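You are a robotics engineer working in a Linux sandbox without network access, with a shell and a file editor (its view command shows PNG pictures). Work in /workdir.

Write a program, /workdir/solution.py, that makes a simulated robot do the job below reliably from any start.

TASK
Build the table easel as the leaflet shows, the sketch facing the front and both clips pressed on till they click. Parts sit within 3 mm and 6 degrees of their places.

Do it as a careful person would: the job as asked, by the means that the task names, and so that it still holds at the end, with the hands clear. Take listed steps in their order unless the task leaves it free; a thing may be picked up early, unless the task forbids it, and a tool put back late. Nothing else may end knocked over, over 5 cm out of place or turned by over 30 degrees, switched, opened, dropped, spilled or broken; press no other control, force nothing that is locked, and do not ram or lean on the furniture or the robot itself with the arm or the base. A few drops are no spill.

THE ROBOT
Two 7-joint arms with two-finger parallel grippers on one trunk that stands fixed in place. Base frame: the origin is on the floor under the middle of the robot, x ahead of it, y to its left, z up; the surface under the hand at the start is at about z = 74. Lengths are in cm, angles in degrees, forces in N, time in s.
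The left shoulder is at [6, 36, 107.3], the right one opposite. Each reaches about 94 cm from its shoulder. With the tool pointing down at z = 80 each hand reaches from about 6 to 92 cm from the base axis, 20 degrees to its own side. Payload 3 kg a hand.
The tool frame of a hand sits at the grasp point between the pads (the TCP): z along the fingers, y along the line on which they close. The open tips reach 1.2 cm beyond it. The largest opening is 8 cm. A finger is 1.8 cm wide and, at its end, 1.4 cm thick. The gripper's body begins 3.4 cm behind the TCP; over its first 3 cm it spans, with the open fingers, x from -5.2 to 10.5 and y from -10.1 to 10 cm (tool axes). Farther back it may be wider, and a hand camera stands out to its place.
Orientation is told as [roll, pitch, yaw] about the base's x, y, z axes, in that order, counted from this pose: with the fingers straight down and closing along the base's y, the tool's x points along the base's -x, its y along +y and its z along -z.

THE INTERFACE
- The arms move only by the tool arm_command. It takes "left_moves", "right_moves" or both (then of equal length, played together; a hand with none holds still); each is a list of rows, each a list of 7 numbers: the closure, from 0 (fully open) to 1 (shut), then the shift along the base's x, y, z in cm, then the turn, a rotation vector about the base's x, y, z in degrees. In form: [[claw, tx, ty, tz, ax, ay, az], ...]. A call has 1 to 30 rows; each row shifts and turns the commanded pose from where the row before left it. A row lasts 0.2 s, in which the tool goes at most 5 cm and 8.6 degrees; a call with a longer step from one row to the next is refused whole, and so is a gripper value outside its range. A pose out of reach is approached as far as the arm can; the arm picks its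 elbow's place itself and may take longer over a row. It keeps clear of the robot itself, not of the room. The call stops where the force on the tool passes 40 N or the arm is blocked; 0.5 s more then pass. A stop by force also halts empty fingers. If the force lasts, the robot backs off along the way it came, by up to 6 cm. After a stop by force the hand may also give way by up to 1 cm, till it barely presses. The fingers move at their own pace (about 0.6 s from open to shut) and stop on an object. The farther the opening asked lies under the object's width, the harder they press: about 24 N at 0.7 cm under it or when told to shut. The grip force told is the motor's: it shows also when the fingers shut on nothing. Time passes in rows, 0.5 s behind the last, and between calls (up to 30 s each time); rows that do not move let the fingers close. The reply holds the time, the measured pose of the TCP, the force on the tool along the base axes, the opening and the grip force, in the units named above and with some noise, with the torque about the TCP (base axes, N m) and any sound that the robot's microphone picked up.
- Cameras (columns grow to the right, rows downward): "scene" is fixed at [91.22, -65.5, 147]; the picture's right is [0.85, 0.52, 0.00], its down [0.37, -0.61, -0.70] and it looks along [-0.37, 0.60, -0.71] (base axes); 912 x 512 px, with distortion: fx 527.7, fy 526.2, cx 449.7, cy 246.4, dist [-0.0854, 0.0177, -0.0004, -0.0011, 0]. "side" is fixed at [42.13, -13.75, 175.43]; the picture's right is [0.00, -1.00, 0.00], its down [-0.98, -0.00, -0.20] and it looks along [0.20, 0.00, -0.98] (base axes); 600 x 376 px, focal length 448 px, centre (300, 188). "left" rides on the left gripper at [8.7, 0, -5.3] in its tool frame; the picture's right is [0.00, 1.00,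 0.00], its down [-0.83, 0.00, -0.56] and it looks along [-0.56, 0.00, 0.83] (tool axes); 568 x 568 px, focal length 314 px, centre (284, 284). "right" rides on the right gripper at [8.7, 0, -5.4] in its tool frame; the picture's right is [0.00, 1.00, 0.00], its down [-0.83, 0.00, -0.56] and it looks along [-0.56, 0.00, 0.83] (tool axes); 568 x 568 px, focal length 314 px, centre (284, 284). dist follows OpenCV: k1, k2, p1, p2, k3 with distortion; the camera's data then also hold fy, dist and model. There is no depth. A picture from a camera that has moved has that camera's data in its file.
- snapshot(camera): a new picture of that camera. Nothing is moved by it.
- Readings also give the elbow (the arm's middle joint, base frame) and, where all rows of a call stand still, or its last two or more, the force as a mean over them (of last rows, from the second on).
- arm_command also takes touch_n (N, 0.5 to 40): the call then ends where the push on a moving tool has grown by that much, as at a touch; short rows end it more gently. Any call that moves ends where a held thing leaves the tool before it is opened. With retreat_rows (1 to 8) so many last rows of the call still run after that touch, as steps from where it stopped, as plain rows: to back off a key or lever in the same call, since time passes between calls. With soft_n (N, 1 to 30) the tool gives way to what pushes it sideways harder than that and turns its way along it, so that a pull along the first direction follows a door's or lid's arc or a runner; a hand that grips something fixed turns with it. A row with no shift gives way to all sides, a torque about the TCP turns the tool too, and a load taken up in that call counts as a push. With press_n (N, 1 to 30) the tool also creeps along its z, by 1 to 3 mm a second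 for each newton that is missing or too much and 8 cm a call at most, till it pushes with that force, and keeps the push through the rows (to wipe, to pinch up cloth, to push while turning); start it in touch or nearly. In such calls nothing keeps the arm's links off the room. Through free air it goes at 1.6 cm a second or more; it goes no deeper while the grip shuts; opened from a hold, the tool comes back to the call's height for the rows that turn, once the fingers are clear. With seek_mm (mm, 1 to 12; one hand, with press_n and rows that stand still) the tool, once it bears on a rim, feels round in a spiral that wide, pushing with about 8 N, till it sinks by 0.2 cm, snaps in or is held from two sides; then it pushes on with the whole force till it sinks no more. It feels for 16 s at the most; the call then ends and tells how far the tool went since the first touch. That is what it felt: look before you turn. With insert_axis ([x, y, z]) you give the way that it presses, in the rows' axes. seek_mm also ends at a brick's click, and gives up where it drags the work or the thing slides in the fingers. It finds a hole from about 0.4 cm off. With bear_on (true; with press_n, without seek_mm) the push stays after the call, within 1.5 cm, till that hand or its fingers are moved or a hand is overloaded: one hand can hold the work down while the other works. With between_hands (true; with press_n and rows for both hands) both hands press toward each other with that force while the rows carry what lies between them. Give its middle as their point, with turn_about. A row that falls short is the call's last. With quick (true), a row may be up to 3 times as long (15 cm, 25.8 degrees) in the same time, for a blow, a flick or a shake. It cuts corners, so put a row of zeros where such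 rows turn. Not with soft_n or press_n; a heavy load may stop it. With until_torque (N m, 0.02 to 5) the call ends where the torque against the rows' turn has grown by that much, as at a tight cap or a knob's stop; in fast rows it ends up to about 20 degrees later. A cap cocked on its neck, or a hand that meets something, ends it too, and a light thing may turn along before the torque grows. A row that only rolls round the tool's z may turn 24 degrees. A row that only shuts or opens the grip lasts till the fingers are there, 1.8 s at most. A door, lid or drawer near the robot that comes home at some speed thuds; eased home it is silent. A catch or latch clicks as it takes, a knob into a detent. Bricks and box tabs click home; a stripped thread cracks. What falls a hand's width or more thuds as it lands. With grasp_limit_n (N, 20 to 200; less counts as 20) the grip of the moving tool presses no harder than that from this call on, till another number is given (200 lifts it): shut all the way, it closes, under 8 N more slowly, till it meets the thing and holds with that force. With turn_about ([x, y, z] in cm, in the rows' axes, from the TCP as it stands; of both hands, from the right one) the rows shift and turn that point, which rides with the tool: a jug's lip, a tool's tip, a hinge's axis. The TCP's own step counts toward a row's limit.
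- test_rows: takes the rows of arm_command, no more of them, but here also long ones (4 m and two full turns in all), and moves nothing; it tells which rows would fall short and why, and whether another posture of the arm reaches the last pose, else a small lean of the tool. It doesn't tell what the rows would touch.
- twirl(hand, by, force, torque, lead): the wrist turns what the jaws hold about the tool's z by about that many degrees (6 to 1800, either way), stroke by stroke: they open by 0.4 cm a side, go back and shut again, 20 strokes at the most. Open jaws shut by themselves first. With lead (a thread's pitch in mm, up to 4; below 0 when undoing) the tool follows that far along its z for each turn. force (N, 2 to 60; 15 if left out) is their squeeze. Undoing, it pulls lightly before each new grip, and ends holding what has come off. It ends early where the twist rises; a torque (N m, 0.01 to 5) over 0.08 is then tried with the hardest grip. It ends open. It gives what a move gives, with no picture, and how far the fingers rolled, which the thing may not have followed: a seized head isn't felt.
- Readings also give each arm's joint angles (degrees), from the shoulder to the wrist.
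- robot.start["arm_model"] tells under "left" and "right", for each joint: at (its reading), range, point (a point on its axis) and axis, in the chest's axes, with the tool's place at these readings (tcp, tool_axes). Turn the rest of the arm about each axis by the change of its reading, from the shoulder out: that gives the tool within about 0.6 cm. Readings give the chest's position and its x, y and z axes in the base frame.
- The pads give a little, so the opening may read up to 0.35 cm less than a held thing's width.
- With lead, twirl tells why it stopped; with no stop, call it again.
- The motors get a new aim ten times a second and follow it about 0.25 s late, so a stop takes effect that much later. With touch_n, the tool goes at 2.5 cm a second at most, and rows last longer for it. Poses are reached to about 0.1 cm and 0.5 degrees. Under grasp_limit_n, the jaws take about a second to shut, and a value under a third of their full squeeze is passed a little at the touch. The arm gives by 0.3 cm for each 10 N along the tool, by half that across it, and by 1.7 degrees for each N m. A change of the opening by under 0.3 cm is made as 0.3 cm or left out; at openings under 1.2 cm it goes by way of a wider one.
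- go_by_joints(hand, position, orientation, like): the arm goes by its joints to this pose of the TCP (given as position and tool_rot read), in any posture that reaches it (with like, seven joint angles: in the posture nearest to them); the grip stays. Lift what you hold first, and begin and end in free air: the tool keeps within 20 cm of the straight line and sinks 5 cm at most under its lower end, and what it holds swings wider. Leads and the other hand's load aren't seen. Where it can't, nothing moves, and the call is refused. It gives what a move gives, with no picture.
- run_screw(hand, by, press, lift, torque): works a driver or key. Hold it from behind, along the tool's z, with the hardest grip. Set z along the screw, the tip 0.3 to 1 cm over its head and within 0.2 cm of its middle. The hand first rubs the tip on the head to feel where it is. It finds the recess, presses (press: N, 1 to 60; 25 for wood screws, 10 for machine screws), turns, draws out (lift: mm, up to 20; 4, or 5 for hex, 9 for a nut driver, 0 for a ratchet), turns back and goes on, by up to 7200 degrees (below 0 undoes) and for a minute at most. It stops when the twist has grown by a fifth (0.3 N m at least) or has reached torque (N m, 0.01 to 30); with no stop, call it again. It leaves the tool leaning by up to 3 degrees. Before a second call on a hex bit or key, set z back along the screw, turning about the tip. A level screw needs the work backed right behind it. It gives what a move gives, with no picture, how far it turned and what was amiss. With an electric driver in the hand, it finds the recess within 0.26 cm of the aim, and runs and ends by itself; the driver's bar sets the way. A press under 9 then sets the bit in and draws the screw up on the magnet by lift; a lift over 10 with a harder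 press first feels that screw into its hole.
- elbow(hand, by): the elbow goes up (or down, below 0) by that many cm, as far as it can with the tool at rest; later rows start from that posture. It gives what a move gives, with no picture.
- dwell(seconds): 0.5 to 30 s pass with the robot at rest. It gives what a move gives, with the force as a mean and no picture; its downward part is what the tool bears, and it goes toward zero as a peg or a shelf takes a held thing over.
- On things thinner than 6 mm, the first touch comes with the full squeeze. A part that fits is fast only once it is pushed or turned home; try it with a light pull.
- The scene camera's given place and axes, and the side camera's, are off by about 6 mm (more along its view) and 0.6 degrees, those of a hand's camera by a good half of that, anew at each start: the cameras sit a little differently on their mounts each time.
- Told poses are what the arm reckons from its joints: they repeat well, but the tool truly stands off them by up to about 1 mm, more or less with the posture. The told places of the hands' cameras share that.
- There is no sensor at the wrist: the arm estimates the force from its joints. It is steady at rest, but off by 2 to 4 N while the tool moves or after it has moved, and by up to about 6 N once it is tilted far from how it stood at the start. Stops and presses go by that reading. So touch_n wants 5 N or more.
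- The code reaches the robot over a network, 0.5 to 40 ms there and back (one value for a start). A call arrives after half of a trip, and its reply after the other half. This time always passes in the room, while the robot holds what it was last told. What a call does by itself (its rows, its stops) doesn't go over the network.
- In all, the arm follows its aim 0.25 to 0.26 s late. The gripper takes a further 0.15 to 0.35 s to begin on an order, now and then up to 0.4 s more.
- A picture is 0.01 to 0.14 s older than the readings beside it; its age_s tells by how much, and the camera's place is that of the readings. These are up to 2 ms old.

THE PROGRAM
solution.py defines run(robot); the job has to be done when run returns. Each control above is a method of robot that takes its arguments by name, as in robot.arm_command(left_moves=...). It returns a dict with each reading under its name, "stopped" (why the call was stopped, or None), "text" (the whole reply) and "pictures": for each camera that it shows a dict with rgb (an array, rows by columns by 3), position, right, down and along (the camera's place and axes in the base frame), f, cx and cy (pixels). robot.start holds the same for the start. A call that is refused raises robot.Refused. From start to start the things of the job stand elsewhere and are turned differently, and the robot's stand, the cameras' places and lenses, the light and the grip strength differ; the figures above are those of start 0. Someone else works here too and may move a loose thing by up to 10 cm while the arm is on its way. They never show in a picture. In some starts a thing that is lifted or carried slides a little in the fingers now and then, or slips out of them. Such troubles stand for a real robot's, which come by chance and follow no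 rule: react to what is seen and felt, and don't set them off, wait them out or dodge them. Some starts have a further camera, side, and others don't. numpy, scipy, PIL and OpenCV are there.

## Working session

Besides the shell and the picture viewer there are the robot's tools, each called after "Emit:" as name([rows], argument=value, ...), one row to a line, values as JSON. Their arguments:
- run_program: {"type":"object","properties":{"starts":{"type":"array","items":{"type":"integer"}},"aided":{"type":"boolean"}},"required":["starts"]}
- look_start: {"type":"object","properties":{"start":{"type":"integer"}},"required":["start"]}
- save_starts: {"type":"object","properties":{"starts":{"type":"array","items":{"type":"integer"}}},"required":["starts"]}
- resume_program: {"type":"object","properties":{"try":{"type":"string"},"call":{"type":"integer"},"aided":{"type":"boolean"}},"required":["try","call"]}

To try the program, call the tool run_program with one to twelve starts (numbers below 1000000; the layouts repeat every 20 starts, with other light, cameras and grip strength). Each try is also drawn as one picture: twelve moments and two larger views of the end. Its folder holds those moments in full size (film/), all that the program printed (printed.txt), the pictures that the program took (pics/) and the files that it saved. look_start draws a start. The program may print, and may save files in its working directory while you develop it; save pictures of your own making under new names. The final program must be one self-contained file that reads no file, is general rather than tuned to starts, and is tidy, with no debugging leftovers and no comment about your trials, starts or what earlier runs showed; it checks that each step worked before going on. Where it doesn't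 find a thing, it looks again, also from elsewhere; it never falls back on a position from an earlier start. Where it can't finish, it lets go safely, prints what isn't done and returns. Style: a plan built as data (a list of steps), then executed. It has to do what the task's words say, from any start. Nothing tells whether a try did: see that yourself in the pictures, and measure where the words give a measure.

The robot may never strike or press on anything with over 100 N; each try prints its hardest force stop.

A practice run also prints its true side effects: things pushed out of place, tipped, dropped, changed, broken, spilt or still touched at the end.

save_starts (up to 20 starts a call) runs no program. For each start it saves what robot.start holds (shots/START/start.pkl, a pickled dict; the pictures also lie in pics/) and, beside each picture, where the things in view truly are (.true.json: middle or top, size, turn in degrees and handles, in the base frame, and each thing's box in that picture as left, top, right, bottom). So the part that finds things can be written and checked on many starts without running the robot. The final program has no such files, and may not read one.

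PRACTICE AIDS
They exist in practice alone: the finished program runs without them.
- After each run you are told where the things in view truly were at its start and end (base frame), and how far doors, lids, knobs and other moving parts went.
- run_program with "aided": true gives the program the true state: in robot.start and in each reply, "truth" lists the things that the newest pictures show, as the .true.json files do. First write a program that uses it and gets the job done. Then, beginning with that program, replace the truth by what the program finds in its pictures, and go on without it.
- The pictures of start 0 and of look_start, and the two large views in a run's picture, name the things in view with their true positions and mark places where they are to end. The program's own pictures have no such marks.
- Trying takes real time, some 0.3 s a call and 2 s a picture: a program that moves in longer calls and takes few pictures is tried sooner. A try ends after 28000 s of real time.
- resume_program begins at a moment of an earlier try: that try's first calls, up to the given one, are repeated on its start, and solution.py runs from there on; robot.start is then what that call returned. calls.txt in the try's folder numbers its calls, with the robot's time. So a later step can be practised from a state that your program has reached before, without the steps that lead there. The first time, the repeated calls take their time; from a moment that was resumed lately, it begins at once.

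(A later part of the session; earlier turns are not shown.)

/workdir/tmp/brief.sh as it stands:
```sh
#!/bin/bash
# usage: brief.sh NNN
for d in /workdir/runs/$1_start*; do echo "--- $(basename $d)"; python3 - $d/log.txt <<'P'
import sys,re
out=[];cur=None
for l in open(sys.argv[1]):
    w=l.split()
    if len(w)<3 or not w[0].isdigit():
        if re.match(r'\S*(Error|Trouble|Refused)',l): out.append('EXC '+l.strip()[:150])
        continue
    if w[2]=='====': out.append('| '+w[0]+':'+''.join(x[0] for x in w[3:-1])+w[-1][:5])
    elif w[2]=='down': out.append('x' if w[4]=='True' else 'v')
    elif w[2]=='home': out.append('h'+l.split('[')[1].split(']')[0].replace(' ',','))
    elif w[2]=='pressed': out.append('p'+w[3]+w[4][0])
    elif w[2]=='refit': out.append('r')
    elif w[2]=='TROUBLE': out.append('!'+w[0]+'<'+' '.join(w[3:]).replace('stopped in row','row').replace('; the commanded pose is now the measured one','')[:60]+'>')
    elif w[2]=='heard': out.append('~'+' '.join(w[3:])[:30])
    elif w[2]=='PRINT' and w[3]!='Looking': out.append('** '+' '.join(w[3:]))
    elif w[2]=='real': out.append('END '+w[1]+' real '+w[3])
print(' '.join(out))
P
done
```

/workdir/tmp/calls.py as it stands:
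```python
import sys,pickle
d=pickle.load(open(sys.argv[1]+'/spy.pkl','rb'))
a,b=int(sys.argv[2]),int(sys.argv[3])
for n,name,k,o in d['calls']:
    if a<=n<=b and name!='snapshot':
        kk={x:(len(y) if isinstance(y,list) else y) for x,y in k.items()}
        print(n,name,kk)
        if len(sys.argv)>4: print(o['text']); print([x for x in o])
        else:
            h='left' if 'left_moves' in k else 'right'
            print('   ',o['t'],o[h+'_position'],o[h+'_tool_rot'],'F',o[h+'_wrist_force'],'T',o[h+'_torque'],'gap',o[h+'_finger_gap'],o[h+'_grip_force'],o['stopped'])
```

Emit:
run_program(starts=[0,3,6,7,8,9,10,11,12,14,15,16])

```text
start 0: the program ran to its end; ended at 615 s after 438 calls; force stops 0; side effects: none; picture: runs/028_start0/film.png
truly, at the start (base frame, cm): easel base middle [58.1, -7.2, 75.0], turned -90.0 degrees; easel side middle [69.9, 24.7, 82.1], turned -85.0 degrees; easel side middle [70.6, 16.7, 82.1], turned -85.0 degrees; cross rail middle [46.0, 14.6, 75.4], turned -108.0 degrees; cross rail middle [65.1, 7.4, 75.4], turned 6.0 degrees; pencil ledge middle [46.8, -13.2, 75.1], turned 94.0 degrees; drawing board middle [72.6, -37.2, 82.2], turned -98.0 degrees; stump cup middle [53.0, -28.1, 77.0], turned 114.0 degrees; board clip middle [66.1, -32.3, 77.9], turned -98.0 degrees; board clip middle [64.9, -40.2, 77.9], turned -98.0 degrees; slotted rack middle [65.3, 20.2, 74.9], turned -85.0 degrees; board holder middle [68.7, -36.7, 76.0], turned -98.0 degrees; brown mailer left inner wall middle [54.6, -56.6, 74.1], turned to 0.0 degrees (shut 90.0, open 0.0); brown mailer left wall top middle [54.6, -59.5, 74.1], turned to 0.0 degrees (shut 90.0, open 0.0); eraser pack middle [72.0, -52.0, 74.9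], turned -83.0 degrees; brown mailer left front ear middle [46.2, -62.9, 74.1], turned to -0.0 degrees (shut 90.0, open 0.0)
truly, at the end (base frame, cm): easel base middle [58.1, -7.2, 75.0], turned -90.0 degrees; easel side middle [58.0, -10.8, 82.3], turned -90.0 degrees; easel side middle [58.1, 1.3, 82.3], turned -90.0 degrees; cross rail middle [62.8, -4.8, 78.0], turned -91.0 degrees; cross rail middle [60.2, -4.7, 88.4], turned 89.0 degrees; pencil ledge middle [54.1, -4.8, 78.9], turned -90.0 degrees; drawing board middle [57.4, -4.7, 86.8], turned -90.0 degrees; stump cup middle [61.1, -16.5, 77.8], turned 89.0 degrees; board clip middle [59.9, 0.8, 93.5], turned -91.0 degrees; board clip middle [59.8, -10.2, 93.5], turned -91.0 degrees; brown mailer left front ear middle [46.2, -62.9, 74.1], turned to -0.0 degrees (shut 90.0, open 0.0); brown mailer left inner wall middle [54.6, -56.6, 74.1], turned to 0.0 degrees (shut 90.0, open 0.0); brown mailer left wall top middle [54.6, -59.5, 74.1], turned to 0.0 degrees (shut 90.0, open 0.0); brown mailer left outer wall middle [54.6, -62.5, 74.1], turned to -0.0 degrees (shut 90.0, open 0.0); brown mailer front wall middle [46.1, -74.5, 74.1], turned to 0.0 degrees (shut 90.0, open 0.0)
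truly, parts that move: brown mailer left inner wall turns from 90 (shut) to 0 (open) degrees: 0 at the start, 0 to 0 on the way, 0 at the end; brown mailer left wall top turns from 90 (shut) to 0 (open) degrees: 0 at the start, 0 to 0 on the way, 0 at the end; brown mailer left front ear turns from 90 (shut) to 0 (open) degrees: -0 at the start, -0 to -0 on the way, -0 at the end; brown mailer left outer wall turns from 90 (shut) to 0 (open) degrees: -0 at the start, -0 to -0 on the way, -0 at the end; brown mailer front wall turns from 90 (shut) to 0 (open) degrees: 0 at the start, 0 to 0 on the way, 0 at the end; brown mailer left lid wing turns from 90 (shut) to 0 (open) degrees: 0 at the start, 0 to 0 on the way, 0 at the end; brown mailer left back ear turns from 90 (shut) to 0 (open) degrees: 0 at the start, 0 to 0 on the way, 0 at the end
The easel is built.

start 3: the program ran to its end; ended at 505 s after 253 calls; force stops 0; side effects: none; picture: runs/028_start3/film.png
truly, at the start (base frame, cm): easel base middle [65.5, 0.0, 75.0], turned -90.0 degrees; easel side middle [74.5, 26.9, 82.1], turned -98.0 degrees; easel side middle [73.4, 19.0, 82.1], turned -98.0 degrees; cross rail middle [50.6, 16.2, 74.4], turned -91.0 degrees; cross rail middle [54.3, 20.9, 74.4], turned 87.0 degrees; pencil ledge middle [61.3, -27.6, 75.1], turned 91.0 degrees; drawing board middle [81.4, -29.4, 82.2], turned -93.0 degrees; stump cup middle [85.9, 1.8, 77.0], turned 13.0 degrees; board clip middle [74.4, -25.1, 77.9], turned -93.0 degrees; board clip middle [74.0, -33.1, 77.9], turned -93.0 degrees; board holder middle [77.4, -29.2, 76.0], turned -93.0 degrees; slotted rack middle [69.0, 23.6, 74.9], turned -98.0 degrees; brown mailer left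 inner wall middle [59.6, -51.6, 74.1], turned to 0.0 degrees (shut 90.0, open 0.0); eraser pack middle [77.0, -47.0, 74.9], turned -83.0 degrees; brown mailer left wall top middle [59.6, -54.5, 74.1], turned to 0.0 degrees (shut 90.0, open 0.0); brown mailer left outer wall middle [59.6, -57.5, 74.1], turned to -0.0 degrees (shut 90.0, open 0.0)
truly, at the end (base frame, cm): easel base middle [65.5, 0.0, 75.0], turned -90.0 degrees; easel side middle [65.5, 8.5, 82.3], turned -90.0 degrees; easel side middle [65.5, -3.5, 82.3], turned -90.0 degrees; cross rail middle [50.6, 16.2, 74.4], turned -91.0 degrees; cross rail middle [54.3, 20.9, 74.4], turned 87.0 degrees; pencil ledge middle [61.3, -27.6, 75.1], turned 91.0 degrees; drawing board middle [81.4, -29.4, 82.2], turned -93.0 degrees; stump cup middle [85.9, 1.8, 77.0], turned 13.0 degrees; board clip middle [74.4, -25.1, 77.9], turned -93.0 degrees; board clip middle [74.0, -33.1, 77.9], turned -93.0 degrees; brown mailer left front ear middle [51.1, -57.9, 74.1], turned to -0.0 degrees (shut 90.0, open 0.0); brown mailer front wall middle [51.1, -69.5, 74.1], turned to 0.0 degrees (shut 90.0, open 0.0)
truly, parts that move: brown mailer left inner wall turns from 90 (shut) to 0 (open) degrees: 0 at the start, 0 to 0 on the way, 0 at the end; brown mailer left wall top turns from 90 (shut) to 0 (open) degrees: 0 at the start, 0 to 0 on the way, 0 at the end; brown mailer left outer wall turns from 90 (shut) to 0 (open) degrees: -0 at the start, -0 to -0 on the way, -0 at the end; brown mailer left front ear turns from 90 (shut) to 0 (open) degrees: -0 at the start, -0 to -0 on the way, -0 at the end; brown mailer front wall turns from 90 (shut) to 0 (open) degrees: 0 at the start, 0 to 0 on the way, 0 at the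 end; brown mailer left back ear turns from 90 (shut) to 0 (open) degrees: 0 at the start, 0 to 0 on the way, 0 at the end
Not done: low rail, top rail, ledge, board, left clip, right clip, cup

start 6: the program ran to its end; ended at 410 s after 237 calls; force stops 0; side effects: none; picture: runs/028_start6/film.png
truly, at the start (base frame, cm): easel base middle [54.5, 10.6, 75.0], turned -83.0 degrees; easel side middle [59.1, 37.6, 82.1], turned -90.0 degrees; easel side middle [59.1, 29.6, 82.1], turned -90.0 degrees; cross rail middle [49.1, 33.7, 76.2], turned -90.0 degrees; cross rail middle [37.1, 32.5, 75.4], turned -87.0 degrees; pencil ledge middle [40.2, 1.3, 75.1], turned -100.0 degrees; drawing board middle [71.3, -15.9, 82.2], turned -102.0 degrees; stump cup middle [67.7, 15.0, 77.0], turned 48.0 degrees; board clip middle [65.0, -10.6, 77.9], turned -102.0 degrees; board clip middle [63.4, -18.4, 77.9], turned -102.0 degrees; slotted rack middle [54.1, 33.6, 74.9], turned -90.0 degrees; board holder middle [67.4, -15.1, 76.0], turned -102.0 degrees; eraser pack middle [67.0, -37.0, 74.9], turned -83.0 degrees
truly, at the end (base frame, cm): easel base middle [54.4, 10.6, 75.0], turned -83.0 degrees; easel side middle [69.3, 19.5, 74.4], turned 70.0 degrees; easel side middle [53.5, 19.0, 82.3], turned -83.0 degrees; cross rail middle [49.1, 33.7, 76.2], turned -90.0 degrees; cross rail middle [37.1, 32.5, 75.4], turned -87.0 degrees; pencil ledge middle [40.2, 1.3, 75.1], turned -100.0 degrees; drawing board middle [71.3, -15.9, 82.2], turned -102.0 degrees; stump cup middle [69.7, 10.6, 77.0], turned 35.0 degrees; board clip middle [65.0, -10.6, 77.9], turned -102.0 degrees; board clip middle [63.4, -18.4, 77.9], turned -102.0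 degrees; brown mailer front wall middle [41.0, -59.5, 74.1], turned to 0.0 degrees (shut 90.0, open 0.0); brown mailer left front ear middle [41.1, -47.9, 74.1], turned to -0.0 degrees (shut 90.0, open 0.0); brown mailer middle [49.6, -59.5, 74.1], turned -90.0 degrees; brown mailer left outer wall middle [49.6, -47.5, 74.1], turned to -0.0 degrees (shut 90.0, open 0.0); brown mailer right front ear middle [41.2, -71.1, 74.1], turned to -0.0 degrees (shut 90.0, open 0.0); brown mailer left wall top middle [49.6, -44.5, 74.1], turned to 0.0 degrees (shut 90.0, open 0.0)
truly, parts that move: brown mailer left inner wall turns from 90 (shut) to 0 (open) degrees: 0 at the start, 0 to 0 on the way, 0 at the end; brown mailer left wall top turns from 90 (shut) to 0 (open) degrees: 0 at the start, 0 to 0 on the way, 0 at the end; brown mailer left outer wall turns from 90 (shut) to 0 (open) degrees: -0 at the start, -0 to -0 on the way, -0 at the end; brown mailer left front ear turns from 90 (shut) to 0 (open) degrees: -0 at the start, -0 to -0 on the way, -0 at the end; brown mailer left back ear turns from 90 (shut) to 0 (open) degrees: 0 at the start, 0 to 0 on the way, 0 at the end; brown mailer front wall turns from 90 (shut) to 0 (open) degrees: 0 at the start, 0 to 0 on the way, 0 at the end; brown mailer right front ear turns from 90 (shut) to 0 (open) degrees: -0 at the start, -0 to -0 on the way, -0 at the end
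Not done: right side, low rail, top rail, ledge, board, left clip, right clip, cup

start 7: the program ran to its end; ended at 588 s after 420 calls; force stops 0; side effects: none; picture: runs/028_start7/film.png
truly, at the start (base frame, cm): easel base middle [49.0, 7.0, 75.0], turned -15.0 degrees; easel side middle [49.7, 34.5, 82.1], turned -91.0 degrees; easel side middle [49.5, 26.5, 82.1], turned -91.0 degrees; cross rail middle [39.6, 30.8, 76.2], turned -91.0 degrees; cross rail middle [27.6, 25.1, 75.4], turned -86.0 degrees; pencil ledge middle [29.3, 5.0, 75.1], turned -91.0 degrees; drawing board middle [57.4, -15.2, 82.2], turned -62.0 degrees; stump cup middle [29.2, -12.8, 77.0], turned 65.0 degrees; board clip middle [49.2, -15.1, 77.9], turned -62.0 degrees; board clip middle [53.0, -22.2, 77.9], turned -62.0 degrees; slotted rack middle [44.6, 30.7, 74.9], turned -91.0 degrees; board holder middle [53.9, -17.1, 76.0], turned -62.0 degrees; easel leaflet middle [76.7, 3.6, 87.3], turned -87.0 degrees; eraser pack middle [57.0, -42.0, 74.9], turned -83.0 degrees; brown mailer left inner wall middle [39.6, -46.6, 74.1], turned to 0.0 degrees (shut 90.0, open 0.0)
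truly, at the end (base frame, cm): easel base middle [49.0, 7.0, 75.0], turned -15.0 degrees; easel side middle [40.8, 9.1, 82.3], turned -15.0 degrees; easel side middle [52.4, 6.1, 82.3], turned -15.0 degrees; cross rail middle [47.1, 9.7, 88.4], turned 165.0 degrees; cross rail middle [47.8, 12.2, 78.0], turned -15.0 degrees; pencil ledge middle [45.5, 3.7, 78.9], turned -15.0 degrees; drawing board middle [46.3, 7.1, 86.8], turned -15.0 degrees; stump cup middle [58.7, 7.5, 77.8], turned 165.0 degrees; board clip middle [41.6, 10.8, 93.5], turned -15.0 degrees; board clip middle [52.2, 8.0, 93.5], turned -15.0 degrees; brown mailer left outer wall middle [39.6, -52.5, 74.1], turned to -0.0 degrees (shut 90.0, open 0.0); brown mailer left front ear middle [31.1, -52.9, 74.1], turned to -0.0 degrees (shut 90.0, open 0.0); brown mailer left wall top middle [39.6, -49.5, 74.1], turned to 0.0 degrees (shut 90.0, open 0.0); brown mailer middle [39.6, -64.5, 74.1], turned -90.0 degrees; brown mailer front wall middle [31.1, -64.5, 74.1], turned to 0.0 degrees (shut 90.0, open 0.0); brown mailer left inner wall middle [39.6, -46.6, 74.1], turned to 0.0 degrees (shut 90.0, open 0.0)
truly, parts that move: brown mailer left inner wall turns from 90 (shut) to 0 (open) degrees: 0 at the start, 0 to 0 on the way, 0 at the end; brown mailer left wall top turns from 90 (shut) to 0 (open) degrees: 0 at the start, 0 to 0 on the way, 0 at the end; brown mailer left back ear turns from 90 (shut) to 0 (open) degrees: 0 at the start, 0 to 0 on the way, 0 at the end; brown mailer left outer wall turns from 90 (shut) to 0 (open) degrees: -0 at the start, -0 to -0 on the way, -0 at the end; brown mailer left front ear turns from 90 (shut) to 0 (open) degrees: -0 at the start, -0 to -0 on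 the way, -0 at the end; brown mailer front wall turns from 90 (shut) to 0 (open) degrees: 0 at the start, 0 to 0 on the way, 0 at the end; brown mailer left lid wing turns from 90 (shut) to 0 (open) degrees: 0 at the start, 0 to 0 on the way, 0 at the end
The easel is built.

start 8: the program ran to its end; ended at 647 s after 459 calls; force stops 0; side effects: none; picture: runs/028_start8/film.png
truly, at the start (base frame, cm): easel base middle [65.8, 4.3, 75.0], turned 45.0 degrees; easel side middle [76.4, 34.7, 82.1], turned -90.0 degrees; easel side middle [76.5, 26.7, 82.1], turned -90.0 degrees; cross rail middle [53.7, 33.0, 75.4], turned -66.0 degrees; cross rail middle [61.4, 30.6, 76.2], turned -90.0 degrees; pencil ledge middle [47.5, -9.4, 75.1], turned -87.0 degrees; drawing board middle [81.4, -21.1, 82.2], turned -80.0 degrees; stump cup middle [63.3, -33.1, 77.0], turned 39.0 degrees; board clip middle [73.6, -18.4, 77.9], turned -80.0 degrees; board clip middle [74.9, -26.3, 77.9], turned -80.0 degrees; board holder middle [77.4, -21.8, 76.0], turned -80.0 degrees; slotted rack middle [71.4, 30.7, 74.9], turned -90.0 degrees; brown mailer left inner wall middle [59.6, -46.6, 74.1], turned to 0.0 degrees (shut 90.0, open 0.0); eraser pack middle [77.0, -42.0, 74.9], turned -83.0 degrees; brown mailer left wall top middle [59.6, -49.5, 74.1], turned to 0.0 degrees (shut 90.0, open 0.0); brown mailer left outer wall middle [59.6, -52.5, 74.1], turned to -0.0 degrees (shut 90.0, open 0.0)
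truly, at the end (base frame, cm): easel base middle [65.8, 4.3, 75.0], turned 45.0 degrees; easel side middle [59.8, -1.7, 82.3], turned 45.0 degrees; easel side middle [68.3, 6.8, 82.3], turned 45.0 degrees; cross rail middle [60.7, 5.9, 78.0], turned 45.0 degrees; cross rail middle [62.5, 4.1, 88.4], turned 45.0 degrees; pencil ledge middle [66.9, -0.3, 78.9], turned 45.0 degrees; drawing board middle [64.7, 2.3, 86.8], turned 45.0 degrees; stump cup middle [70.2, 13.0, 77.8], turned -46.0 degrees; board clip middle [66.9, 7.9, 93.5], turned -135.0 degrees; board clip middle [59.1, 0.1, 93.5], turned 45.0 degrees; brown mailer left front ear middle [51.1, -52.9, 74.1], turned to -0.0 degrees (shut 90.0, open 0.0); brown mailer front wall middle [51.0, -64.5, 74.1], turned to 0.0 degrees (shut 90.0, open 0.0)
truly, parts that move: brown mailer left inner wall turns from 90 (shut) to 0 (open) degrees: 0 at the start, 0 to 0 on the way, 0 at the end; brown mailer left wall top turns from 90 (shut) to 0 (open) degrees: 0 at the start, 0 to 0 on the way, 0 at the end; brown mailer left outer wall turns from 90 (shut) to 0 (open) degrees: -0 at the start, -0 to -0 on the way, -0 at the end; brown mailer left front ear turns from 90 (shut) to 0 (open) degrees: -0 at the start, -0 to -0 on the way, -0 at the end; brown mailer front wall turns from 90 (shut) to 0 (open) degrees: 0 at the start, 0 to 0 on the way, 0 at the end; brown mailer left lid wing turns from 90 (shut) to 0 (open) degrees: 0 at the start, 0 to 0 on the way, 0 at the end; brown mailer left back ear turns from 90 (shut) to 0 (open) degrees: 0 at the start, 0 to 0 on the way, 0 at the end
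The easel is built.

start 9: the program ran to its end; ended at 1523 s after 1200 calls; force stops 0; side effects: none; picture: runs/028_start9/film.png
truly, at the start (base frame, cm): easel base middle [53.2, -5.1, 75.0], turned -39.0 degrees; easel side middle [58.1, 22.9, 82.1], turned -93.0 degrees; easel side middle [57.7, 15.0, 82.1], turned -93.0 degrees; cross rail middle [71.5, 10.4, 75.4], turned -105.0 degrees; cross rail middle [42.9, 19.6, 76.2], turned -93.0 degrees; pencil ledge middle [34.1, 3.0, 75.1], turned -79.0 degrees; drawing board middle [63.6, -35.1, 82.2], turned -124.0 degrees; stump cup middle [34.4, -11.6, 77.0], turned -107.0 degrees; board clip middle [59.8, -27.8, 77.9], turned -124.0 degrees; board clip middle [55.4, -34.4, 77.9], turned -124.0 degrees; board holder middle [60.2, -32.9, 76.0], turned -124.0 degrees; slotted rack middle [52.9, 19.2, 74.9], turned -93.0 degrees; eraser pack middle [62.0, -52.0, 74.9], turned -83.0 degrees; easel leaflet middle [86.5, 2.0, 87.3], turned -93.0 degrees; brown mailer left inner wall middle [44.6, -56.6, 74.1], turned to 0.0 degrees (shut 90.0, open 0.0); brown mailer left back ear middle [53.0, -62.9, 74.1], turned to 0.0 degrees (shut 90.0, open 0.0)
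truly, at the end (base frame, cm): easel base middle [53.2, -5.2, 75.0], turned -39.0 degrees; easel side middle [46.6, 0.2, 82.3], turned -39.0 degrees; easel side middle [56.0, -7.3, 82.3], turned -39.0 degrees; cross rail middle [52.6, -1.9, 88.4], turned 142.0 degrees; cross rail middle [54.3, 0.1, 78.0], turned 142.0 degrees; pencil ledge middle [43.3, -40.5, 75.1], turned -118.0 degrees; drawing board middle [63.6, -35.1, 82.2], turned -124.0 degrees; stump cup middle [34.4, -11.6, 77.0], turned -107.0 degrees; board clip middle [59.8, -27.8, 77.9], turned -124.0 degrees; board clip middle [55.4, -34.4, 77.9], turned -124.0 degrees; brown mailer left front ear middle [36.2, -62.9, 74.1], turned to -0.0 degrees (shut 90.0, open 0.0); brown mailer left inner wall middle [44.6, -56.6, 74.1], turned to 0.0 degrees (shut 90.0, open 0.0); brown mailer left wall top middle [44.6, -59.5, 74.1], turned to 0.0 degrees (shut 90.0, open 0.0); brown mailer left outer wall middle [44.6, -62.5, 74.1], turned to -0.0 degrees (shut 90.0, open 0.0); brown mailer left back ear middle [53.0, -62.9, 74.1], turned to 0.0 degrees (shut 90.0, open 0.0); brown mailer front wall middle [36.1, -74.5, 74.1], turned to 0.0 degrees (shut 90.0, open 0.0)
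truly, parts that move: brown mailer left inner wall turns from 90 (shut) to 0 (open) degrees: 0 at the start, 0 to 0 on the way, 0 at the end; brown mailer left back ear turns from 90 (shut) to 0 (open) degrees: 0 at the start, 0 to 0 on the way, 0 at the end; brown mailer left wall top turns from 90 (shut) to 0 (open) degrees: 0 at the start, 0 to 0 on the way, 0 at the end; brown mailer left front ear turns from 90 (shut) to 0 (open) degrees: -0 at the start, -0 to -0 on the way, -0 at the end; brown mailer left outer wall turns from 90 (shut) to 0 (open) degrees: -0 at the start, -0 to -0 on the way, -0 at the end; brown mailer front wall turns from 90 (shut) to 0 (open) degrees: 0 at the start, 0 to 0 on the way, 0 at the end
Not done: ledge, board, left clip, right clip, cup

start 10: the program ran to its end; ended at 812 s after 574 calls; force stops 0; side effects: none; picture: runs/028_start10/film.png
truly, at the start (base frame, cm): easel base middle [49.1, 10.0, 75.0], turned 114.0 degrees; easel side middle [54.2, 38.7, 82.1], turned -90.0 degrees; easel side middle [54.3, 30.7, 82.1], turned -90.0 degrees; cross rail middle [29.2, 22.0, 75.4], turned 71.0 degrees; cross rail middle [39.3, 34.5, 76.2], turned -90.0 degrees; pencil ledge middle [32.5, 2.5, 75.1], turned -92.0 degrees; drawing board middle [47.7, -19.5, 82.2], turned -91.0 degrees; stump cup middle [33.4, -11.1, 77.0], turned 67.0 degrees; board clip middle [40.6, -15.3, 77.9], turned -91.0 degrees; board clip middle [40.4, -23.3, 77.9], turned -91.0 degrees; slotted rack middle [49.3, 34.6, 74.9], turned -90.0 degrees; board holder middle [43.7, -19.4, 76.0], turned -91.0 degrees; easel leaflet middle [75.4, -1.9, 87.3], turned -83.0 degrees
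truly, at the end (base frame, cm): easel base middle [49.1, 10.0, 75.0], turned 114.0 degrees; easel side middle [47.8, 13.2, 82.3], turned 114.0 degrees; easel side middle [52.6, 2.2, 82.3], turned 114.0 degrees; cross rail middle [45.8, 5.8, 78.0], turned 114.0 degrees; cross rail middle [48.2, 6.8, 88.4], turned 114.0 degrees; pencil ledge middle [53.8, 9.3, 78.9], turned 113.0 degrees; drawing board middle [50.9, 7.7, 86.8], turned 113.0 degrees; stump cup middle [42.7, 17.1, 77.8], turned 114.0 degrees; board clip middle [50.9, 1.7, 93.5], turned -66.0 degrees; board clip middle [46.5, 11.8, 93.5], turned -67.0 degrees; brown mailer middle [39.6, -59.5, 74.1], turned -90.0 degrees; brown mailer front wall middle [31.0, -59.5, 74.1], turned to 0.0 degrees (shut 90.0, open 0.0); brown mailer left outer wall middle [39.6, -47.5, 74.1], turned to -0.0 degrees (shut 90.0, open 0.0); brown mailer left front ear middle [31.1, -47.9, 74.1], turned to -0.0 degrees (shut 90.0, open 0.0); brown mailer left wall top middle [39.6, -44.5, 74.1], turned to 0.0 degrees (shut 90.0, open 0.0); brown mailer back wall middle [48.1, -59.5, 74.1], turned to -0.0 degrees (shut 90.0, open 0.0)
truly, parts that move: brown mailer left inner wall turns from 90 (shut) to 0 (open) degrees: 0 at the start, 0 to 0 on the way, 0 at the end; brown mailer left wall top turns from 90 (shut) to 0 (open) degrees: 0 at the start, 0 to 0 on the way, 0 at the end; brown mailer left back ear turns from 90 (shut) to 0 (open) degrees: 0 at the start, 0 to 0 on the way, 0 at the end; brown mailer left lid wing turns from 90 (shut) to 0 (open) degrees: 0 at the start, 0 to 0 on the way, 0 at the end; brown mailer front wall turns from 90 (shut) to 0 (open) degrees: 0 at the start, 0 to 0 on the way, 0 at the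 end; brown mailer left outer wall turns from 90 (shut) to 0 (open) degrees: -0 at the start, -0 to -0 on the way, -0 at the end; brown mailer left front ear turns from 90 (shut) to 0 (open) degrees: -0 at the start, -0 to -0 on the way, -0 at the end; brown mailer back wall turns from 90 (shut) to 0 (open) degrees: -0 at the start, -0 to -0 on the way, -0 at the end
The easel is built.

start 11: the program ran to its end; ended at 968 s after 575 calls; force stops 0; side effects: none; picture: runs/028_start11/film.png
truly, at the start (base frame, cm): easel base middle [55.3, -4.0, 75.0], turned -99.0 degrees; easel side middle [72.5, 33.5, 82.1], turned -90.0 degrees; easel side middle [72.5, 25.5, 82.1], turned -90.0 degrees; cross rail middle [49.8, 22.1, 75.4], turned 94.0 degrees; cross rail middle [57.5, 29.5, 76.2], turned -90.0 degrees; pencil ledge middle [81.2, 7.0, 75.1], turned -53.0 degrees; drawing board middle [78.5, -13.7, 82.2], turned -78.0 degrees; stump cup middle [56.5, -27.8, 77.0], turned -168.0 degrees; board clip middle [70.6, -11.3, 77.9], turned -78.0 degrees; board clip middle [72.3, -19.2, 77.9], turned -78.0 degrees; slotted rack middle [67.5, 29.5, 74.9], turned -90.0 degrees; board holder middle [74.6, -14.6, 76.0], turned -78.0 degrees; brown mailer left inner wall middle [59.6, -46.6, 74.1], turned to 0.0 degrees (shut 90.0, open 0.0); eraser pack middle [77.0, -42.0, 74.9], turned -83.0 degrees; brown mailer left wall top middle [59.6, -49.5, 74.1], turned to 0.0 degrees (shut 90.0, open 0.0); brown mailer left outer wall middle [59.6, -52.5, 74.1], turned to -0.0 degrees (shut 90.0, open 0.0)
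truly, at the end (base frame, cm): easel base middle [55.3, -4.0, 75.0], turned -99.0 degrees; easel side middle [54.8, -7.4, 82.3], turned -99.0 degrees; easel side middle [56.4, 2.9, 83.5], turned -99.0 degrees; cross rail middle [60.1, -4.2, 79.3], turned 81.0 degrees; cross rail middle [82.1, 16.8, 75.4], turned 176.0 degrees; pencil ledge middle [81.2, 7.0, 75.1], turned -53.0 degrees; drawing board middle [78.5, -13.7, 82.2], turned -78.0 degrees; stump cup middle [56.5, -27.8, 77.0], turned -168.0 degrees; board clip middle [70.6, -11.3, 77.9], turned -78.0 degrees; board clip middle [72.3, -19.2, 77.9], turned -78.0 degrees; brown mailer left front ear middle [51.1, -52.9, 74.1], turned to -0.0 degrees (shut 90.0, open 0.0); brown mailer front wall middle [51.0, -64.5, 74.1], turned to 0.0 degrees (shut 90.0, open 0.0)
truly, parts that move: brown mailer left inner wall turns from 90 (shut) to 0 (open) degrees: 0 at the start, 0 to 0 on the way, 0 at the end; brown mailer left wall top turns from 90 (shut) to 0 (open) degrees: 0 at the start, 0 to 0 on the way, 0 at the end; brown mailer left outer wall turns from 90 (shut) to 0 (open) degrees: -0 at the start, -0 to -0 on the way, -0 at the end; brown mailer left front ear turns from 90 (shut) to 0 (open) degrees: -0 at the start, -0 to -0 on the way, -0 at the end; brown mailer front wall turns from 90 (shut) to 0 (open) degrees: 0 at the start, 0 to 0 on the way, 0 at the end; brown mailer left back ear turns from 90 (shut) to 0 (open) degrees: 0 at the start, 0 to 0 on the way, 0 at the end
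Not done: left side, low rail, top rail, ledge, board, left clip, right clip, cup

start 12: the program ran to its end; ended at 418 s after 237 calls; force stops 0; side effects: none; picture: runs/028_start12/film.png
truly, at the start (base frame, cm): easel base middle [54.6, 3.5, 75.0], turned -92.0 degrees; easel side middle [66.7, 35.0, 82.1], turned -87.0 degrees; easel side middle [67.0, 27.0, 82.1], turned -87.0 degrees; cross rail middle [56.9, 30.6, 76.2], turned -87.0 degrees; cross rail middle [40.8, 10.6, 75.4], turned -111.0 degrees; pencil ledge middle [47.0, -16.2, 75.1], turned -27.0 degrees; drawing board middle [71.2, -25.5, 82.2], turned -110.0 degrees; stump cup middle [72.4, 5.6, 77.0], turned -140.0 degrees; board clip middle [65.8, -19.3, 77.9], turned -110.0 degrees; board clip middle [63.1, -26.8, 77.9], turned -110.0 degrees; slotted rack middle [61.9, 30.8, 74.9], turned -87.0 degrees; board holder middle [67.5, -24.1, 76.0], turned -110.0 degrees; eraser pack middle [67.0, -42.0, 74.9], turned -83.0 degrees; easel leaflet middle [88.8, -2.9, 87.3], turned -89.0 degrees; brown mailer left inner wall middle [49.6, -46.6, 74.1], turned to 0.0 degrees (shut 90.0, open 0.0); brown mailer left wall top middle [49.6, -49.5, 74.1], turned to 0.0 degrees (shut 90.0, open 0.0)
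truly, at the end (base frame, cm): easel base middle [54.6, 3.5, 75.0], turned -92.0 degrees; easel side middle [54.8, 12.0, 82.3], turned -91.0 degrees; easel side middle [62.5, 7.8, 76.4], turned 178.0 degrees; cross rail middle [56.9, 30.6, 76.2], turned -87.0 degrees; cross rail middle [40.8, 10.6, 75.4], turned -111.0 degrees; pencil ledge middle [47.0, -16.2, 75.1], turned -27.0 degrees; drawing board middle [71.2, -25.5, 82.2], turned -110.0 degrees; stump cup middle [72.4, 5.6, 77.0], turned -140.0 degrees; board clip middle [65.8, -19.3, 77.9], turned -110.0 degrees; board clip middle [63.1, -26.8, 77.9], turned -110.0 degrees; brown mailer left front ear middle [41.1, -52.9, 74.1], turned to -0.0 degrees (shut 90.0, open 0.0); brown mailer front wall middle [41.1, -64.5, 74.1], turned to 0.0 degrees (shut 90.0, open 0.0); brown mailer left outer wall middle [49.6, -52.5, 74.1], turned to -0.0 degrees (shut 90.0, open 0.0); brown mailer left wall top middle [49.6, -49.5, 74.1], turned to 0.0 degrees (shut 90.0, open 0.0); brown mailer middle [49.6, -64.5, 74.1], turned -90.0 degrees; brown mailer left inner wall middle [49.6, -46.6, 74.1], turned to 0.0 degrees (shut 90.0, open 0.0)
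truly, parts that move: brown mailer left inner wall turns from 90 (shut) to 0 (open) degrees: 0 at the start, 0 to 0 on the way, 0 at the end; brown mailer left wall top turns from 90 (shut) to 0 (open) degrees: 0 at the start, 0 to 0 on the way, 0 at the end; brown mailer left back ear turns from 90 (shut) to 0 (open) degrees: 0 at the start, 0 to 0 on the way, 0 at the end; brown mailer left front ear turns from 90 (shut) to 0 (open) degrees: -0 at the start, -0 to -0 on the way, -0 at the end; brown mailer front wall turns from 90 (shut) to 0 (open) degrees: 0 at the start, 0 to 0 on the way, 0 at the end; brown mailer left outer wall turns from 90 (shut) to 0 (open) degrees: -0 at the start, -0 to -0 on the way, -0 at the end
Not done: right side, low rail, top rail, ledge, board, left clip, right clip, cup

start 14: the program ran to its end; ended at 615 s after 432 calls; force stops 0; side effects: none; picture: runs/028_start14/film.png
truly, at the start (base frame, cm): easel base middle [54.8, -4.8, 75.0], turned 26.0 degrees; easel side middle [55.9, 24.0, 82.1], turned -88.0 degrees; easel side middle [56.1, 16.0, 82.1], turned -88.0 degrees; cross rail middle [46.0, 19.7, 76.2], turned -88.0 degrees; cross rail middle [41.0, 19.6, 76.2], turned -88.0 degrees; pencil ledge middle [35.4, -4.0, 75.1], turned -98.0 degrees; drawing board middle [58.5, -31.2, 82.2], turned -89.0 degrees; stump cup middle [37.2, -34.7, 77.0], turned -8.0 degrees; board clip middle [51.2, -27.2, 77.9], turned -89.0 degrees; board clip middle [51.3, -35.2, 77.9], turned -89.0 degrees; slotted rack middle [51.0, 19.9, 74.9], turned -88.0 degrees; board holder middle [54.5, -31.2, 76.0], turned -89.0 degrees; eraser pack middle [62.0, -52.0, 74.9], turned -83.0 degrees; brown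 mailer left inner wall middle [44.6, -56.6, 74.1], turned to 0.0 degrees (shut 90.0, open 0.0); brown mailer left wall top middle [44.6, -59.5, 74.1], turned to 0.0 degrees (shut 90.0, open 0.0); brown mailer left back ear middle [53.0, -62.9, 74.1], turned to 0.0 degrees (shut 90.0, open 0.0)
truly, at the end (base frame, cm): easel base middle [54.8, -4.8, 75.0], turned 26.0 degrees; easel side middle [47.2, -8.6, 82.3], turned 26.0 degrees; easel side middle [58.0, -3.3, 82.3], turned 26.0 degrees; cross rail middle [50.4, -1.6, 78.0], turned 26.0 degrees; cross rail middle [51.6, -3.9, 88.4], turned 26.0 degrees; pencil ledge middle [54.4, -9.5, 78.9], turned 26.0 degrees; drawing board middle [52.9, -6.4, 86.8], turned 26.0 degrees; stump cup middle [61.8, 2.0, 77.8], turned 26.0 degrees; board clip middle [46.9, -6.7, 93.5], turned -154.0 degrees; board clip middle [56.8, -1.9, 93.5], turned 26.0 degrees; brown mailer left front ear middle [36.2, -62.9, 74.1], turned to -0.0 degrees (shut 90.0, open 0.0); brown mailer left inner wall middle [44.6, -56.6, 74.1], turned to 0.0 degrees (shut 90.0, open 0.0); brown mailer left wall top middle [44.6, -59.5, 74.1], turned to 0.0 degrees (shut 90.0, open 0.0); brown mailer left outer wall middle [44.6, -62.5, 74.1], turned to -0.0 degrees (shut 90.0, open 0.0); brown mailer left back ear middle [53.0, -62.9, 74.1], turned to 0.0 degrees (shut 90.0, open 0.0); brown mailer front wall middle [36.1, -74.5, 74.1], turned to 0.0 degrees (shut 90.0, open 0.0)
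truly, parts that move: brown mailer left inner wall turns from 90 (shut) to 0 (open) degrees: 0 at the start, 0 to 0 on the way, 0 at the end; brown mailer left wall top turns from 90 (shut) to 0 (open) degrees: 0 at the start, 0 to 0 on the way, 0 at the end; brown mailer left back ear turns from 90 (shut) to 0 (open) degrees: 0 at the start, 0 to 0 on the way, 0 at the end; brown mailer left front ear turns from 90 (shut) to 0 (open) degrees: -0 at the start, -0 to -0 on the way, -0 at the end; brown mailer left outer wall turns from 90 (shut) to 0 (open) degrees: -0 at the start, -0 to -0 on the way, -0 at the end; brown mailer front wall turns from 90 (shut) to 0 (open) degrees: 0 at the start, 0 to 0 on the way, 0 at the end
The easel is built.

start 15: the program ran to its end; ended at 899 s after 562 calls; force stops 0; side effects: none; picture: runs/028_start15/film.png
truly, at the start (base frame, cm): easel base middle [61.8, 3.4, 75.0], turned 96.0 degrees; easel side middle [68.9, 30.2, 82.1], turned -90.0 degrees; easel side middle [69.0, 22.2, 82.1], turned -90.0 degrees; cross rail middle [44.7, 27.1, 75.4], turned 54.0 degrees; cross rail middle [45.6, 7.6, 75.4], turned 61.0 degrees; pencil ledge middle [48.9, -19.6, 75.1], turned -167.0 degrees; drawing board middle [71.6, -29.1, 82.2], turned -85.0 degrees; stump cup middle [79.0, -14.8, 77.0], turned 41.0 degrees; board clip middle [64.1, -25.7, 77.9], turned -85.0 degrees; board clip middle [64.8, -33.7, 77.9], turned -85.0 degrees; slotted rack middle [63.9, 26.2, 74.9], turned -90.0 degrees; board holder middle [67.6, -29.4, 76.0], turned -85.0 degrees; easel leaflet middle [94.0, 3.5, 87.3], turned -88.0 degrees; eraser pack middle [72.0, -47.0, 74.9], turned -83.0 degrees
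truly, at the end (base frame, cm): easel base middle [61.8, 3.4, 75.0], turned 96.0 degrees; easel side middle [62.8, -5.1, 82.3], turned 96.0 degrees; easel side middle [61.5, 6.9, 82.3], turned 96.0 degrees; cross rail middle [59.9, 0.6, 88.4], turned -84.0 degrees; cross rail middle [57.4, 0.3, 78.0], turned -84.0 degrees; pencil ledge middle [66.1, 1.4, 78.9], turned 96.0 degrees; drawing board middle [62.7, 1.1, 86.8], turned 96.0 degrees; stump cup middle [57.8, 12.2, 77.8], turned 6.0 degrees; board clip middle [59.7, 6.3, 93.5], turned -84.0 degrees; board clip middle [60.9, -4.6, 93.5], turned 96.0 degrees; brown mailer left front ear middle [46.1, -57.9, 74.1], turned to -0.0 degrees (shut 90.0, open 0.0); brown mailer front wall middle [46.1, -69.5, 74.1], turned to 0.0 degrees (shut 90.0, open 0.0); brown mailer left wall top middle [54.6, -54.5, 74.1], turned to 0.0 degrees (shut 90.0, open 0.0); brown mailer left outer wall middle [54.6, -57.5, 74.1], turned to -0.0 degrees (shut 90.0, open 0.0); brown mailer left inner wall middle [54.6, -51.6, 74.1], turned to 0.0 degrees (shut 90.0, open 0.0)
truly, parts that move: brown mailer left inner wall turns from 90 (shut) to 0 (open) degrees: 0 at the start, 0 to 0 on the way, 0 at the end; brown mailer front wall turns from 90 (shut) to 0 (open) degrees: 0 at the start, 0 to 0 on the way, 0 at the end; brown mailer left wall top turns from 90 (shut) to 0 (open) degrees: 0 at the start, 0 to 0 on the way, 0 at the end; brown mailer left outer wall turns from 90 (shut) to 0 (open) degrees: -0 at the start, -0 to -0 on the way, -0 at the end; brown mailer left back ear turns from 90 (shut) to 0 (open) degrees: 0 at the start, 0 to 0 on the way, 0 at the end; brown mailer left lid wing turns from 90 (shut) to 0 (open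) degrees: 0 at the start, 0 to 0 on the way, 0 at the end; brown mailer left front ear turns from 90 (shut) to 0 (open) degrees: -0 at the start, -0 to -0 on the way, -0 at the end
Not done: ledge

start 16: the program ran to its end; ended at 1005 s after 609 calls; force stops 0; side effects: none; picture: runs/028_start16/film.png
truly, at the start (base frame, cm): easel base middle [56.5, 10.1, 75.0], turned -50.0 degrees; easel side middle [57.5, 38.5, 82.1], turned -90.0 degrees; easel side middle [57.5, 30.5, 82.1], turned -90.0 degrees; cross rail middle [59.7, 43.8, 75.4], turned -178.0 degrees; cross rail middle [35.8, 32.1, 75.4], turned 76.0 degrees; pencil ledge middle [34.9, 9.9, 75.1], turned -82.0 degrees; drawing board middle [65.5, -19.1, 82.2], turned -89.0 degrees; stump cup middle [49.9, -9.0, 77.0], turned -46.0 degrees; board clip middle [58.2, -15.2, 77.9], turned -89.0 degrees; board clip middle [58.4, -23.2, 77.9], turned -89.0 degrees; board holder middle [61.5, -19.2, 76.0], turned -89.0 degrees; eraser pack middle [62.0, -37.0, 74.9], turned -83.0 degrees; slotted rack middle [52.5, 34.5, 74.9], turned -90.0 degrees; brown mailer left inner wall middle [44.6, -41.6, 74.1], turned to 0.0 degrees (shut 90.0, open 0.0); brown mailer left back ear middle [53.0, -47.9, 74.1], turned to 0.0 degrees (shut 90.0, open 0.0); brown mailer left wall top middle [44.6, -44.5, 74.1], turned to 0.0 degrees (shut 90.0, open 0.0)
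truly, at the end (base frame, cm): easel base middle [56.5, 10.1, 75.0], turned -50.0 degrees; easel side middle [58.7, 7.3, 82.3], turned -50.0 degrees; easel side middle [51.0, 16.5, 82.3], turned -50.0 degrees; cross rail middle [56.5, 13.3, 88.4], turned 130.0 degrees; cross rail middle [58.5, 15.0, 78.0], turned -50.0 degrees; pencil ledge middle [51.8, 9.3, 78.9], turned -50.0 degrees; drawing board middle [54.5, 11.3, 86.8], turned -50.0 degrees; stump cup middle [64.8, 5.0, 77.8], turned 40.0 degrees; board clip middle [52.9, 17.1, 93.5], turned -50.0 degrees; board clip middle [59.9, 8.7, 93.5], turned -50.0 degrees; brown mailer front wall middle [36.0, -59.5, 74.1], turned to 0.0 degrees (shut 90.0, open 0.0); brown mailer left front ear middle [36.1, -47.9, 74.1], turned to -0.0 degrees (shut 90.0, open 0.0); brown mailer middle [44.6, -59.5, 74.1], turned -90.0 degrees; brown mailer left outer wall middle [44.6, -47.5, 74.1], turned to -0.0 degrees (shut 90.0, open 0.0); brown mailer left wall top middle [44.6, -44.5, 74.1], turned to 0.0 degrees (shut 90.0, open 0.0); brown mailer right front ear middle [36.1, -71.1, 74.1], turned to -0.0 degrees (shut 90.0, open 0.0)
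truly, parts that move: brown mailer left inner wall turns from 90 (shut) to 0 (open) degrees: 0 at the start, 0 to 0 on the way, 0 at the end; brown mailer left back ear turns from 90 (shut) to 0 (open) degrees: 0 at the start, 0 to 0 on the way, 0 at the end; brown mailer left wall top turns from 90 (shut) to 0 (open) degrees: 0 at the start, 0 to 0 on the way, 0 at the end; brown mailer left lid wing turns from 90 (shut) to 0 (open) degrees: 0 at the start, 0 to 0 on the way, 0 at the end; brown mailer left outer wall turns from 90 (shut) to 0 (open) degrees: -0 at the start, -0 to -0 on the way, -0 at the end; brown mailer front wall turns from 90 (shut) to 0 (open) degrees: 0 at the start, 0 to 0 on the way, 0 at the end; brown mailer left front ear turns from 90 (shut) to 0 (open) degrees: -0 at the start, -0 to -0 on the way, -0 at the end; brown mailer right front ear turns from 90 (shut) to 0 (open) degrees: -0 at the start, -0 to -0 on the way, -0 at the end
Not done: board, right clip, cup
```

```bash
cd /workdir && tmp/brief.sh 028 | sed -E 's/( \| [0-9]+:[a-z]+ ![0-9]+<no grip leads[^>]*>){3,}/ ...nogrip.../g' | cut -c1-1500
```

```text
--- 028_start0
| 20:lside v h-0.02 | 56:rside v h-0.01 | 91:lrail v v v h-0.05,0.01 | 139:trail v v x v v h0.04,0.03 | 201:ledge | 225:ledge v v v h0.04,0.1 | 264:board v h-0.07 | 299:lclip r v v h0.13 ~snap p18T | 340:rclip v v h0.13 ~snap p18T | 381:cup v h-0.04 ** The easel is built. END 615s real 1299.29
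--- 028_start10
| 20:lside v h0.06 | 57:rside v h-0.05 | 94:lrail v v v h-0.03,0.01 | 133:trail v v v h0.09,0.04 | 181:ledge | 204:ledge !204<there is no clear way for the left hand> | 215:ledge !216<there is no clear way for the left hand> | 226:ledge !227<there is no clear way for the left hand> | 237:ledge r v x h0.45,0.44 v x v v h-0.12,-0.09 r !289<the part is not in its seat> | 317:board v h0.23 r | 353:lclip v v x x r x x x v x x v r h0.13 ~snap p18T r | 457:rclip v x x v v h0.02 ~snap p18T | 519:cup v r h0.01 ** The easel is built. END 812s real 1613.37
--- 028_start11
| 20:lside v h-0.02 | 56:rside v h0.01 | 91:lrail v v v v h-0.09,-0.07 | 146:trail r v v v v v v v v r x v v x v v v v x v !291<the part does not go in> | 303:lside r | 313:lside !313<no grip leads from where the side is to its seat> | 333:lside !333<no grip leads from where the side is to its seat> | 353:lside !357<the part is not where it was> | 419:lside !419<the side is not to be seen> | 471:lside !471<the side is not to be seen> | 523:lside !523<the side is not to be seen> ** Not done: left side, low rail, top rail, ledge, board, left clip, right clip, cup END 968s real 1594.55
--- 028_start12
| 20:lside v h-0.03 | 56:rside ~thud !67<row 10 (left hand): the held thing left the tool> ...nogrip... ** Not done: right side, low rail, top rail, ledge, board, left clip, right clip, cup END 418s real 661.34
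--- 028_start14
| 20:lside v h-0.06 | 56:rside !57<the right hand fell short> | 85:rside v h0.01 | 121:lrail v v v h0,0.01 | 169:trail v v v h0.05,0.01 | 217:ledge v v h-0.07,-0.06 | 259:board v h-0.09 r | 294:lclip v v h0.1 ~snap p18T | 335:rclip v v h0.01 ~snap p18T | 376:cup r v h0.05 ** The easel is built. END 615s real 1207.82
--- 028_start15
| 20:lside v h0.02 | 57:rside v h-0.01 | 92:lrail v v v h0.05,-0.02 | 140:trail v v v h0.15,0.04 | 189:ledge v v h0.07,0.03 | 232:board v h0 | 267:lclip v x v h0.06 ~snap p18T | 317:rclip v r v h0.11 ~snap p18T | 358:cup r r x v h0.17 ...nogrip... ** Not done: ledge END 899s real 1555.71
--- 028_start16
| 20:lside v h0.05 | 56:rside v h-0.01 | 91:lrail v v v h0.24,0.18 h-0.03,-0.02 | 143:trail v x v v h0.04,0.03 | 198:ledge r v v h0.12,0.03 | 240:board v h-0.13 !268<the part is not in its seat> | 312:lclip r v r v h0.17 ~snap p18T | 353:rclip v v h0.13 ~snap p18T | 394:cup v h-0.02 ...nogrip... ** Not done: board, right clip, cup END 1005s real 1722.56
--- 028_start3
| 20:lside v h0.03 | 56:rside v h-0.01 ...nogrip... ** Not done: low rail, top rail, ledge, board, left clip, right clip, cup END 505s real 847.85
--- 028_start6
| 20:lside v h-0.02 | 56:rside ~thud !67<row 11 (left hand): the held thing left the tool> ...nogrip... ** Not done: right side, low rail, top rail, ledge, board, left clip, right clip, cup END 410s real 679.91
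--- 028_start7
| 20:lside v h-0.01 | 56:rside r v h-0.02 | 91:lrail v v v h0.03,0.03 | 139:trail v v v h0.03,0.04 | 188:ledge v v h-0.04,0.03 | 232:board v h0.02 | 268:lclip v r x v v h0.04 ~snap p18T | 323:rclip v v h0.06 ~snap p18T | 364:cup r v h0.07 ** The easel is built. END 588s real 1196.37
--- 028_start8
| 20:lside v h0.03 | 56:rside v h-0.02 | 91:lrail v v v x v h0.01,0.06 | 153:trail v v v h0.02,0.01 | 201:ledge v v v h0.01,-0.02 | 251:board !259<the fingers did not get round the part> | 284:board r v h-0.04 r | 319:lclip v v h0.08 ~snap p18T | 360:rclip v v h0.06 ~snap p18T | 401:cup v h-0.03 ** The easel is built. END 647s real 1334.71
--- 028_start9
| 20:lside v h0.08 | 56:rside v h-0.02 | 91:lrail v v v v h0.03,-0.01 | 146:trail v v v v h0.03,0.01 | 201:ledge r x x x v x x x x x x x x x x x x !334<the part does not go in> | 346:ledge !351<the part is not where it was> | 363:ledge r x x x x x r x x r x x x x x x x x x !484<the part does not go in> | 496:ledge r v x x x x x x x v x x v x x x x v !627<the part does not go in> | 639:ledge r v x x x x x x x x x x x x x x x x !770<the part does not go in> | 782:ledge r r v x x x x x x x x x x x x x x x !906<the part does not go in> | 918:ledge r x x x x x x x x x x x v x x x r x !1042<the part does not go in> | 1054:ledge r x x x x x x x x x x x x x x x x !1178<the part does not go in> ** Not done: ledge, board, left clip, right clip, cup END 1523s real 3004.67
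```

```bash
cd /workdir && for s in 6 12; do awk '$1>=56 && $1<=94' runs/028_start$s/log.txt | cut -c1-230; python3 tmp/calls.py runs/028_start$s 64 67 | cut -c1-200; done; awk '$1>=56 && $1<=58' runs/028_start14/log.txt | cut -c1-200;  python3 tmp/calls.py runs/028_start14 55 58 | cut -c1-300
```

```text
56 87s measure ba 0.85/429 [0.06 -0.01 -0.1]
56 87s released 0.86 [0.02 0.03 -0.01 0.08 0.01 -0.01]
56 87s ==== right side
56 87s way right side left [0 0.7 12.3] 0.9 0.15 [54.87 6.91 74.83] None
59 95s relocate side 0.99 0.96 150 [0.11 0.02 0.04] [0.12 -0.15 0.12]
62 98s relocate side 0.96 0.89 242 [-0.02 0.01 0.01] [0.03 0.02 -0.1]
64 100s gripped 0.84 43.7 [1.5 -0.7 0.8]
67 105s heard thud
67 105s PRINT Looking again, because stopped in row 11 (left hand): the held thing left the tool; the commanded pose is now the measured one.
67 105s TROUBLE stopped in row 11 (left hand): the held thing left the tool; the commanded pose is now the measured one
64 arm_command {'left_moves': 1}
    100.0 [59.88, 37.49, 86.9] [0.2, 0.2, -179.9] F [1.5, -0.7, 0.8] T [0.1, 0.14, 0.07] gap 0.84 43.7 None
65 arm_command {'left_moves': 4}
    101.3 [59.87, 37.49, 88.75] [0.3, 0.2, -179.9] F [1.0, 0.6, 0.1] T [-0.1, 0.04, 0.05] gap 0.87 44.2 None
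66 arm_command {'left_moves': 1}
    102.0 [59.83, 37.45, 90.2] [0.3, 0.1, -179.9] F [0.2, -0.5, -0.9] T [0.05, -0.02, 0.1] gap 0.87 44.0 None
67 arm_command {'left_moves': 19}
    104.7 [59.16, 18.29, 106.2] [0.1, 0.1, -175.8] F [1.0, 0.8, 0.2] T [-0.02, 0.18, -0.16] gap 0.0 34.1 stopped in row 11 (left hand): the held thing left the tool; the commanded pose is now the meas
56 89s measure ba 0.91/572 [-0.02 -0.01 0.13]
56 89s released 0.97 [0 0.06 -0.03 0.18 -0.03 -0.11]
56 89s ==== right side
56 89s way right side left [0 0.7 12.3] 0.9 0.04 [54.54 -0.02 74.87] None
59 97s relocate side 0.99 0.97 146 [-0.04 0 -0.01] [0.01 0.03 -0.04]
62 100s relocate side 0.96 0.94 235 [0.05 -0.02 0] [0.05 -0.06 0.18]
64 102s gripped 0.87 29.2 [0.5 -0.5 1.6]
67 107s heard thud
67 107s PRINT Looking again, because stopped in row 10 (left hand): the held thing left the tool; the commanded pose is now the measured one.
67 107s TROUBLE stopped in row 10 (left hand): the held thing left the tool; the commanded pose is now the measured one
64 arm_command {'left_moves': 1}
    102.3 [67.72, 27.03, 86.94] [0.1, 0.0, -177.2] F [0.5, -0.5, 1.6] T [0.13, -0.08, 0.03] gap 0.87 29.2 None
65 arm_command {'left_moves': 4}
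    103.6 [67.77, 27.04, 88.85] [0.1, 0.0, -177.2] F [0.5, 0.4, 0.7] T [0.02, 0.02, -0.06] gap 0.87 29.5 None
66 arm_command {'left_moves': 1}
    104.3 [67.74, 27.01, 90.27] [0.1, 0.0, -177.2] F [0.7, 0.1, -0.4] T [-0.1, 0.1, -0.02] gap 0.87 28.9 None
67 arm_command {'left_moves': 17}
    106.7 [60.6, 7.96, 106.21] [-0.6, 0.0, -179.8] F [-0.1, -0.6, 1.3] T [0.25, 0.17, -0.01] gap 0.0 22.5 stopped in row 10 (left hand): the held thing left the tool; the commanded pose is now the mea
56 90s measure ba 0.84/502 [0.03 0.07 0.01]
56 90s released 0.93 [0.01 -0.06 -0.04 -0.04 0 -0.02]
56 90s ==== right side
56 90s way right side left [0 0.7 12.3] 0.9 0.15 [57.89 -3.2 74.9] None
57 93s PRINT Looking again, because the right hand fell short.
57 93s TROUBLE the right hand fell short
57 arm_command {'right_moves': 21}
    92.9 [29.93, -14.38, 111.62] [-39.1, -10.3, 41.2] F [1.1, -1.0, 1.6] T [0.38, 0.08, -0.14] gap 7.99 0.0 None
58 arm_command {'left_moves': 2}
    93.8 [46.77, -7.96, 92.9] [0.3, -0.2, -63.9] F [1.0, -0.5, -0.7] T [0.23, 0.06, -0.16] gap 1.85 0.1 None
```

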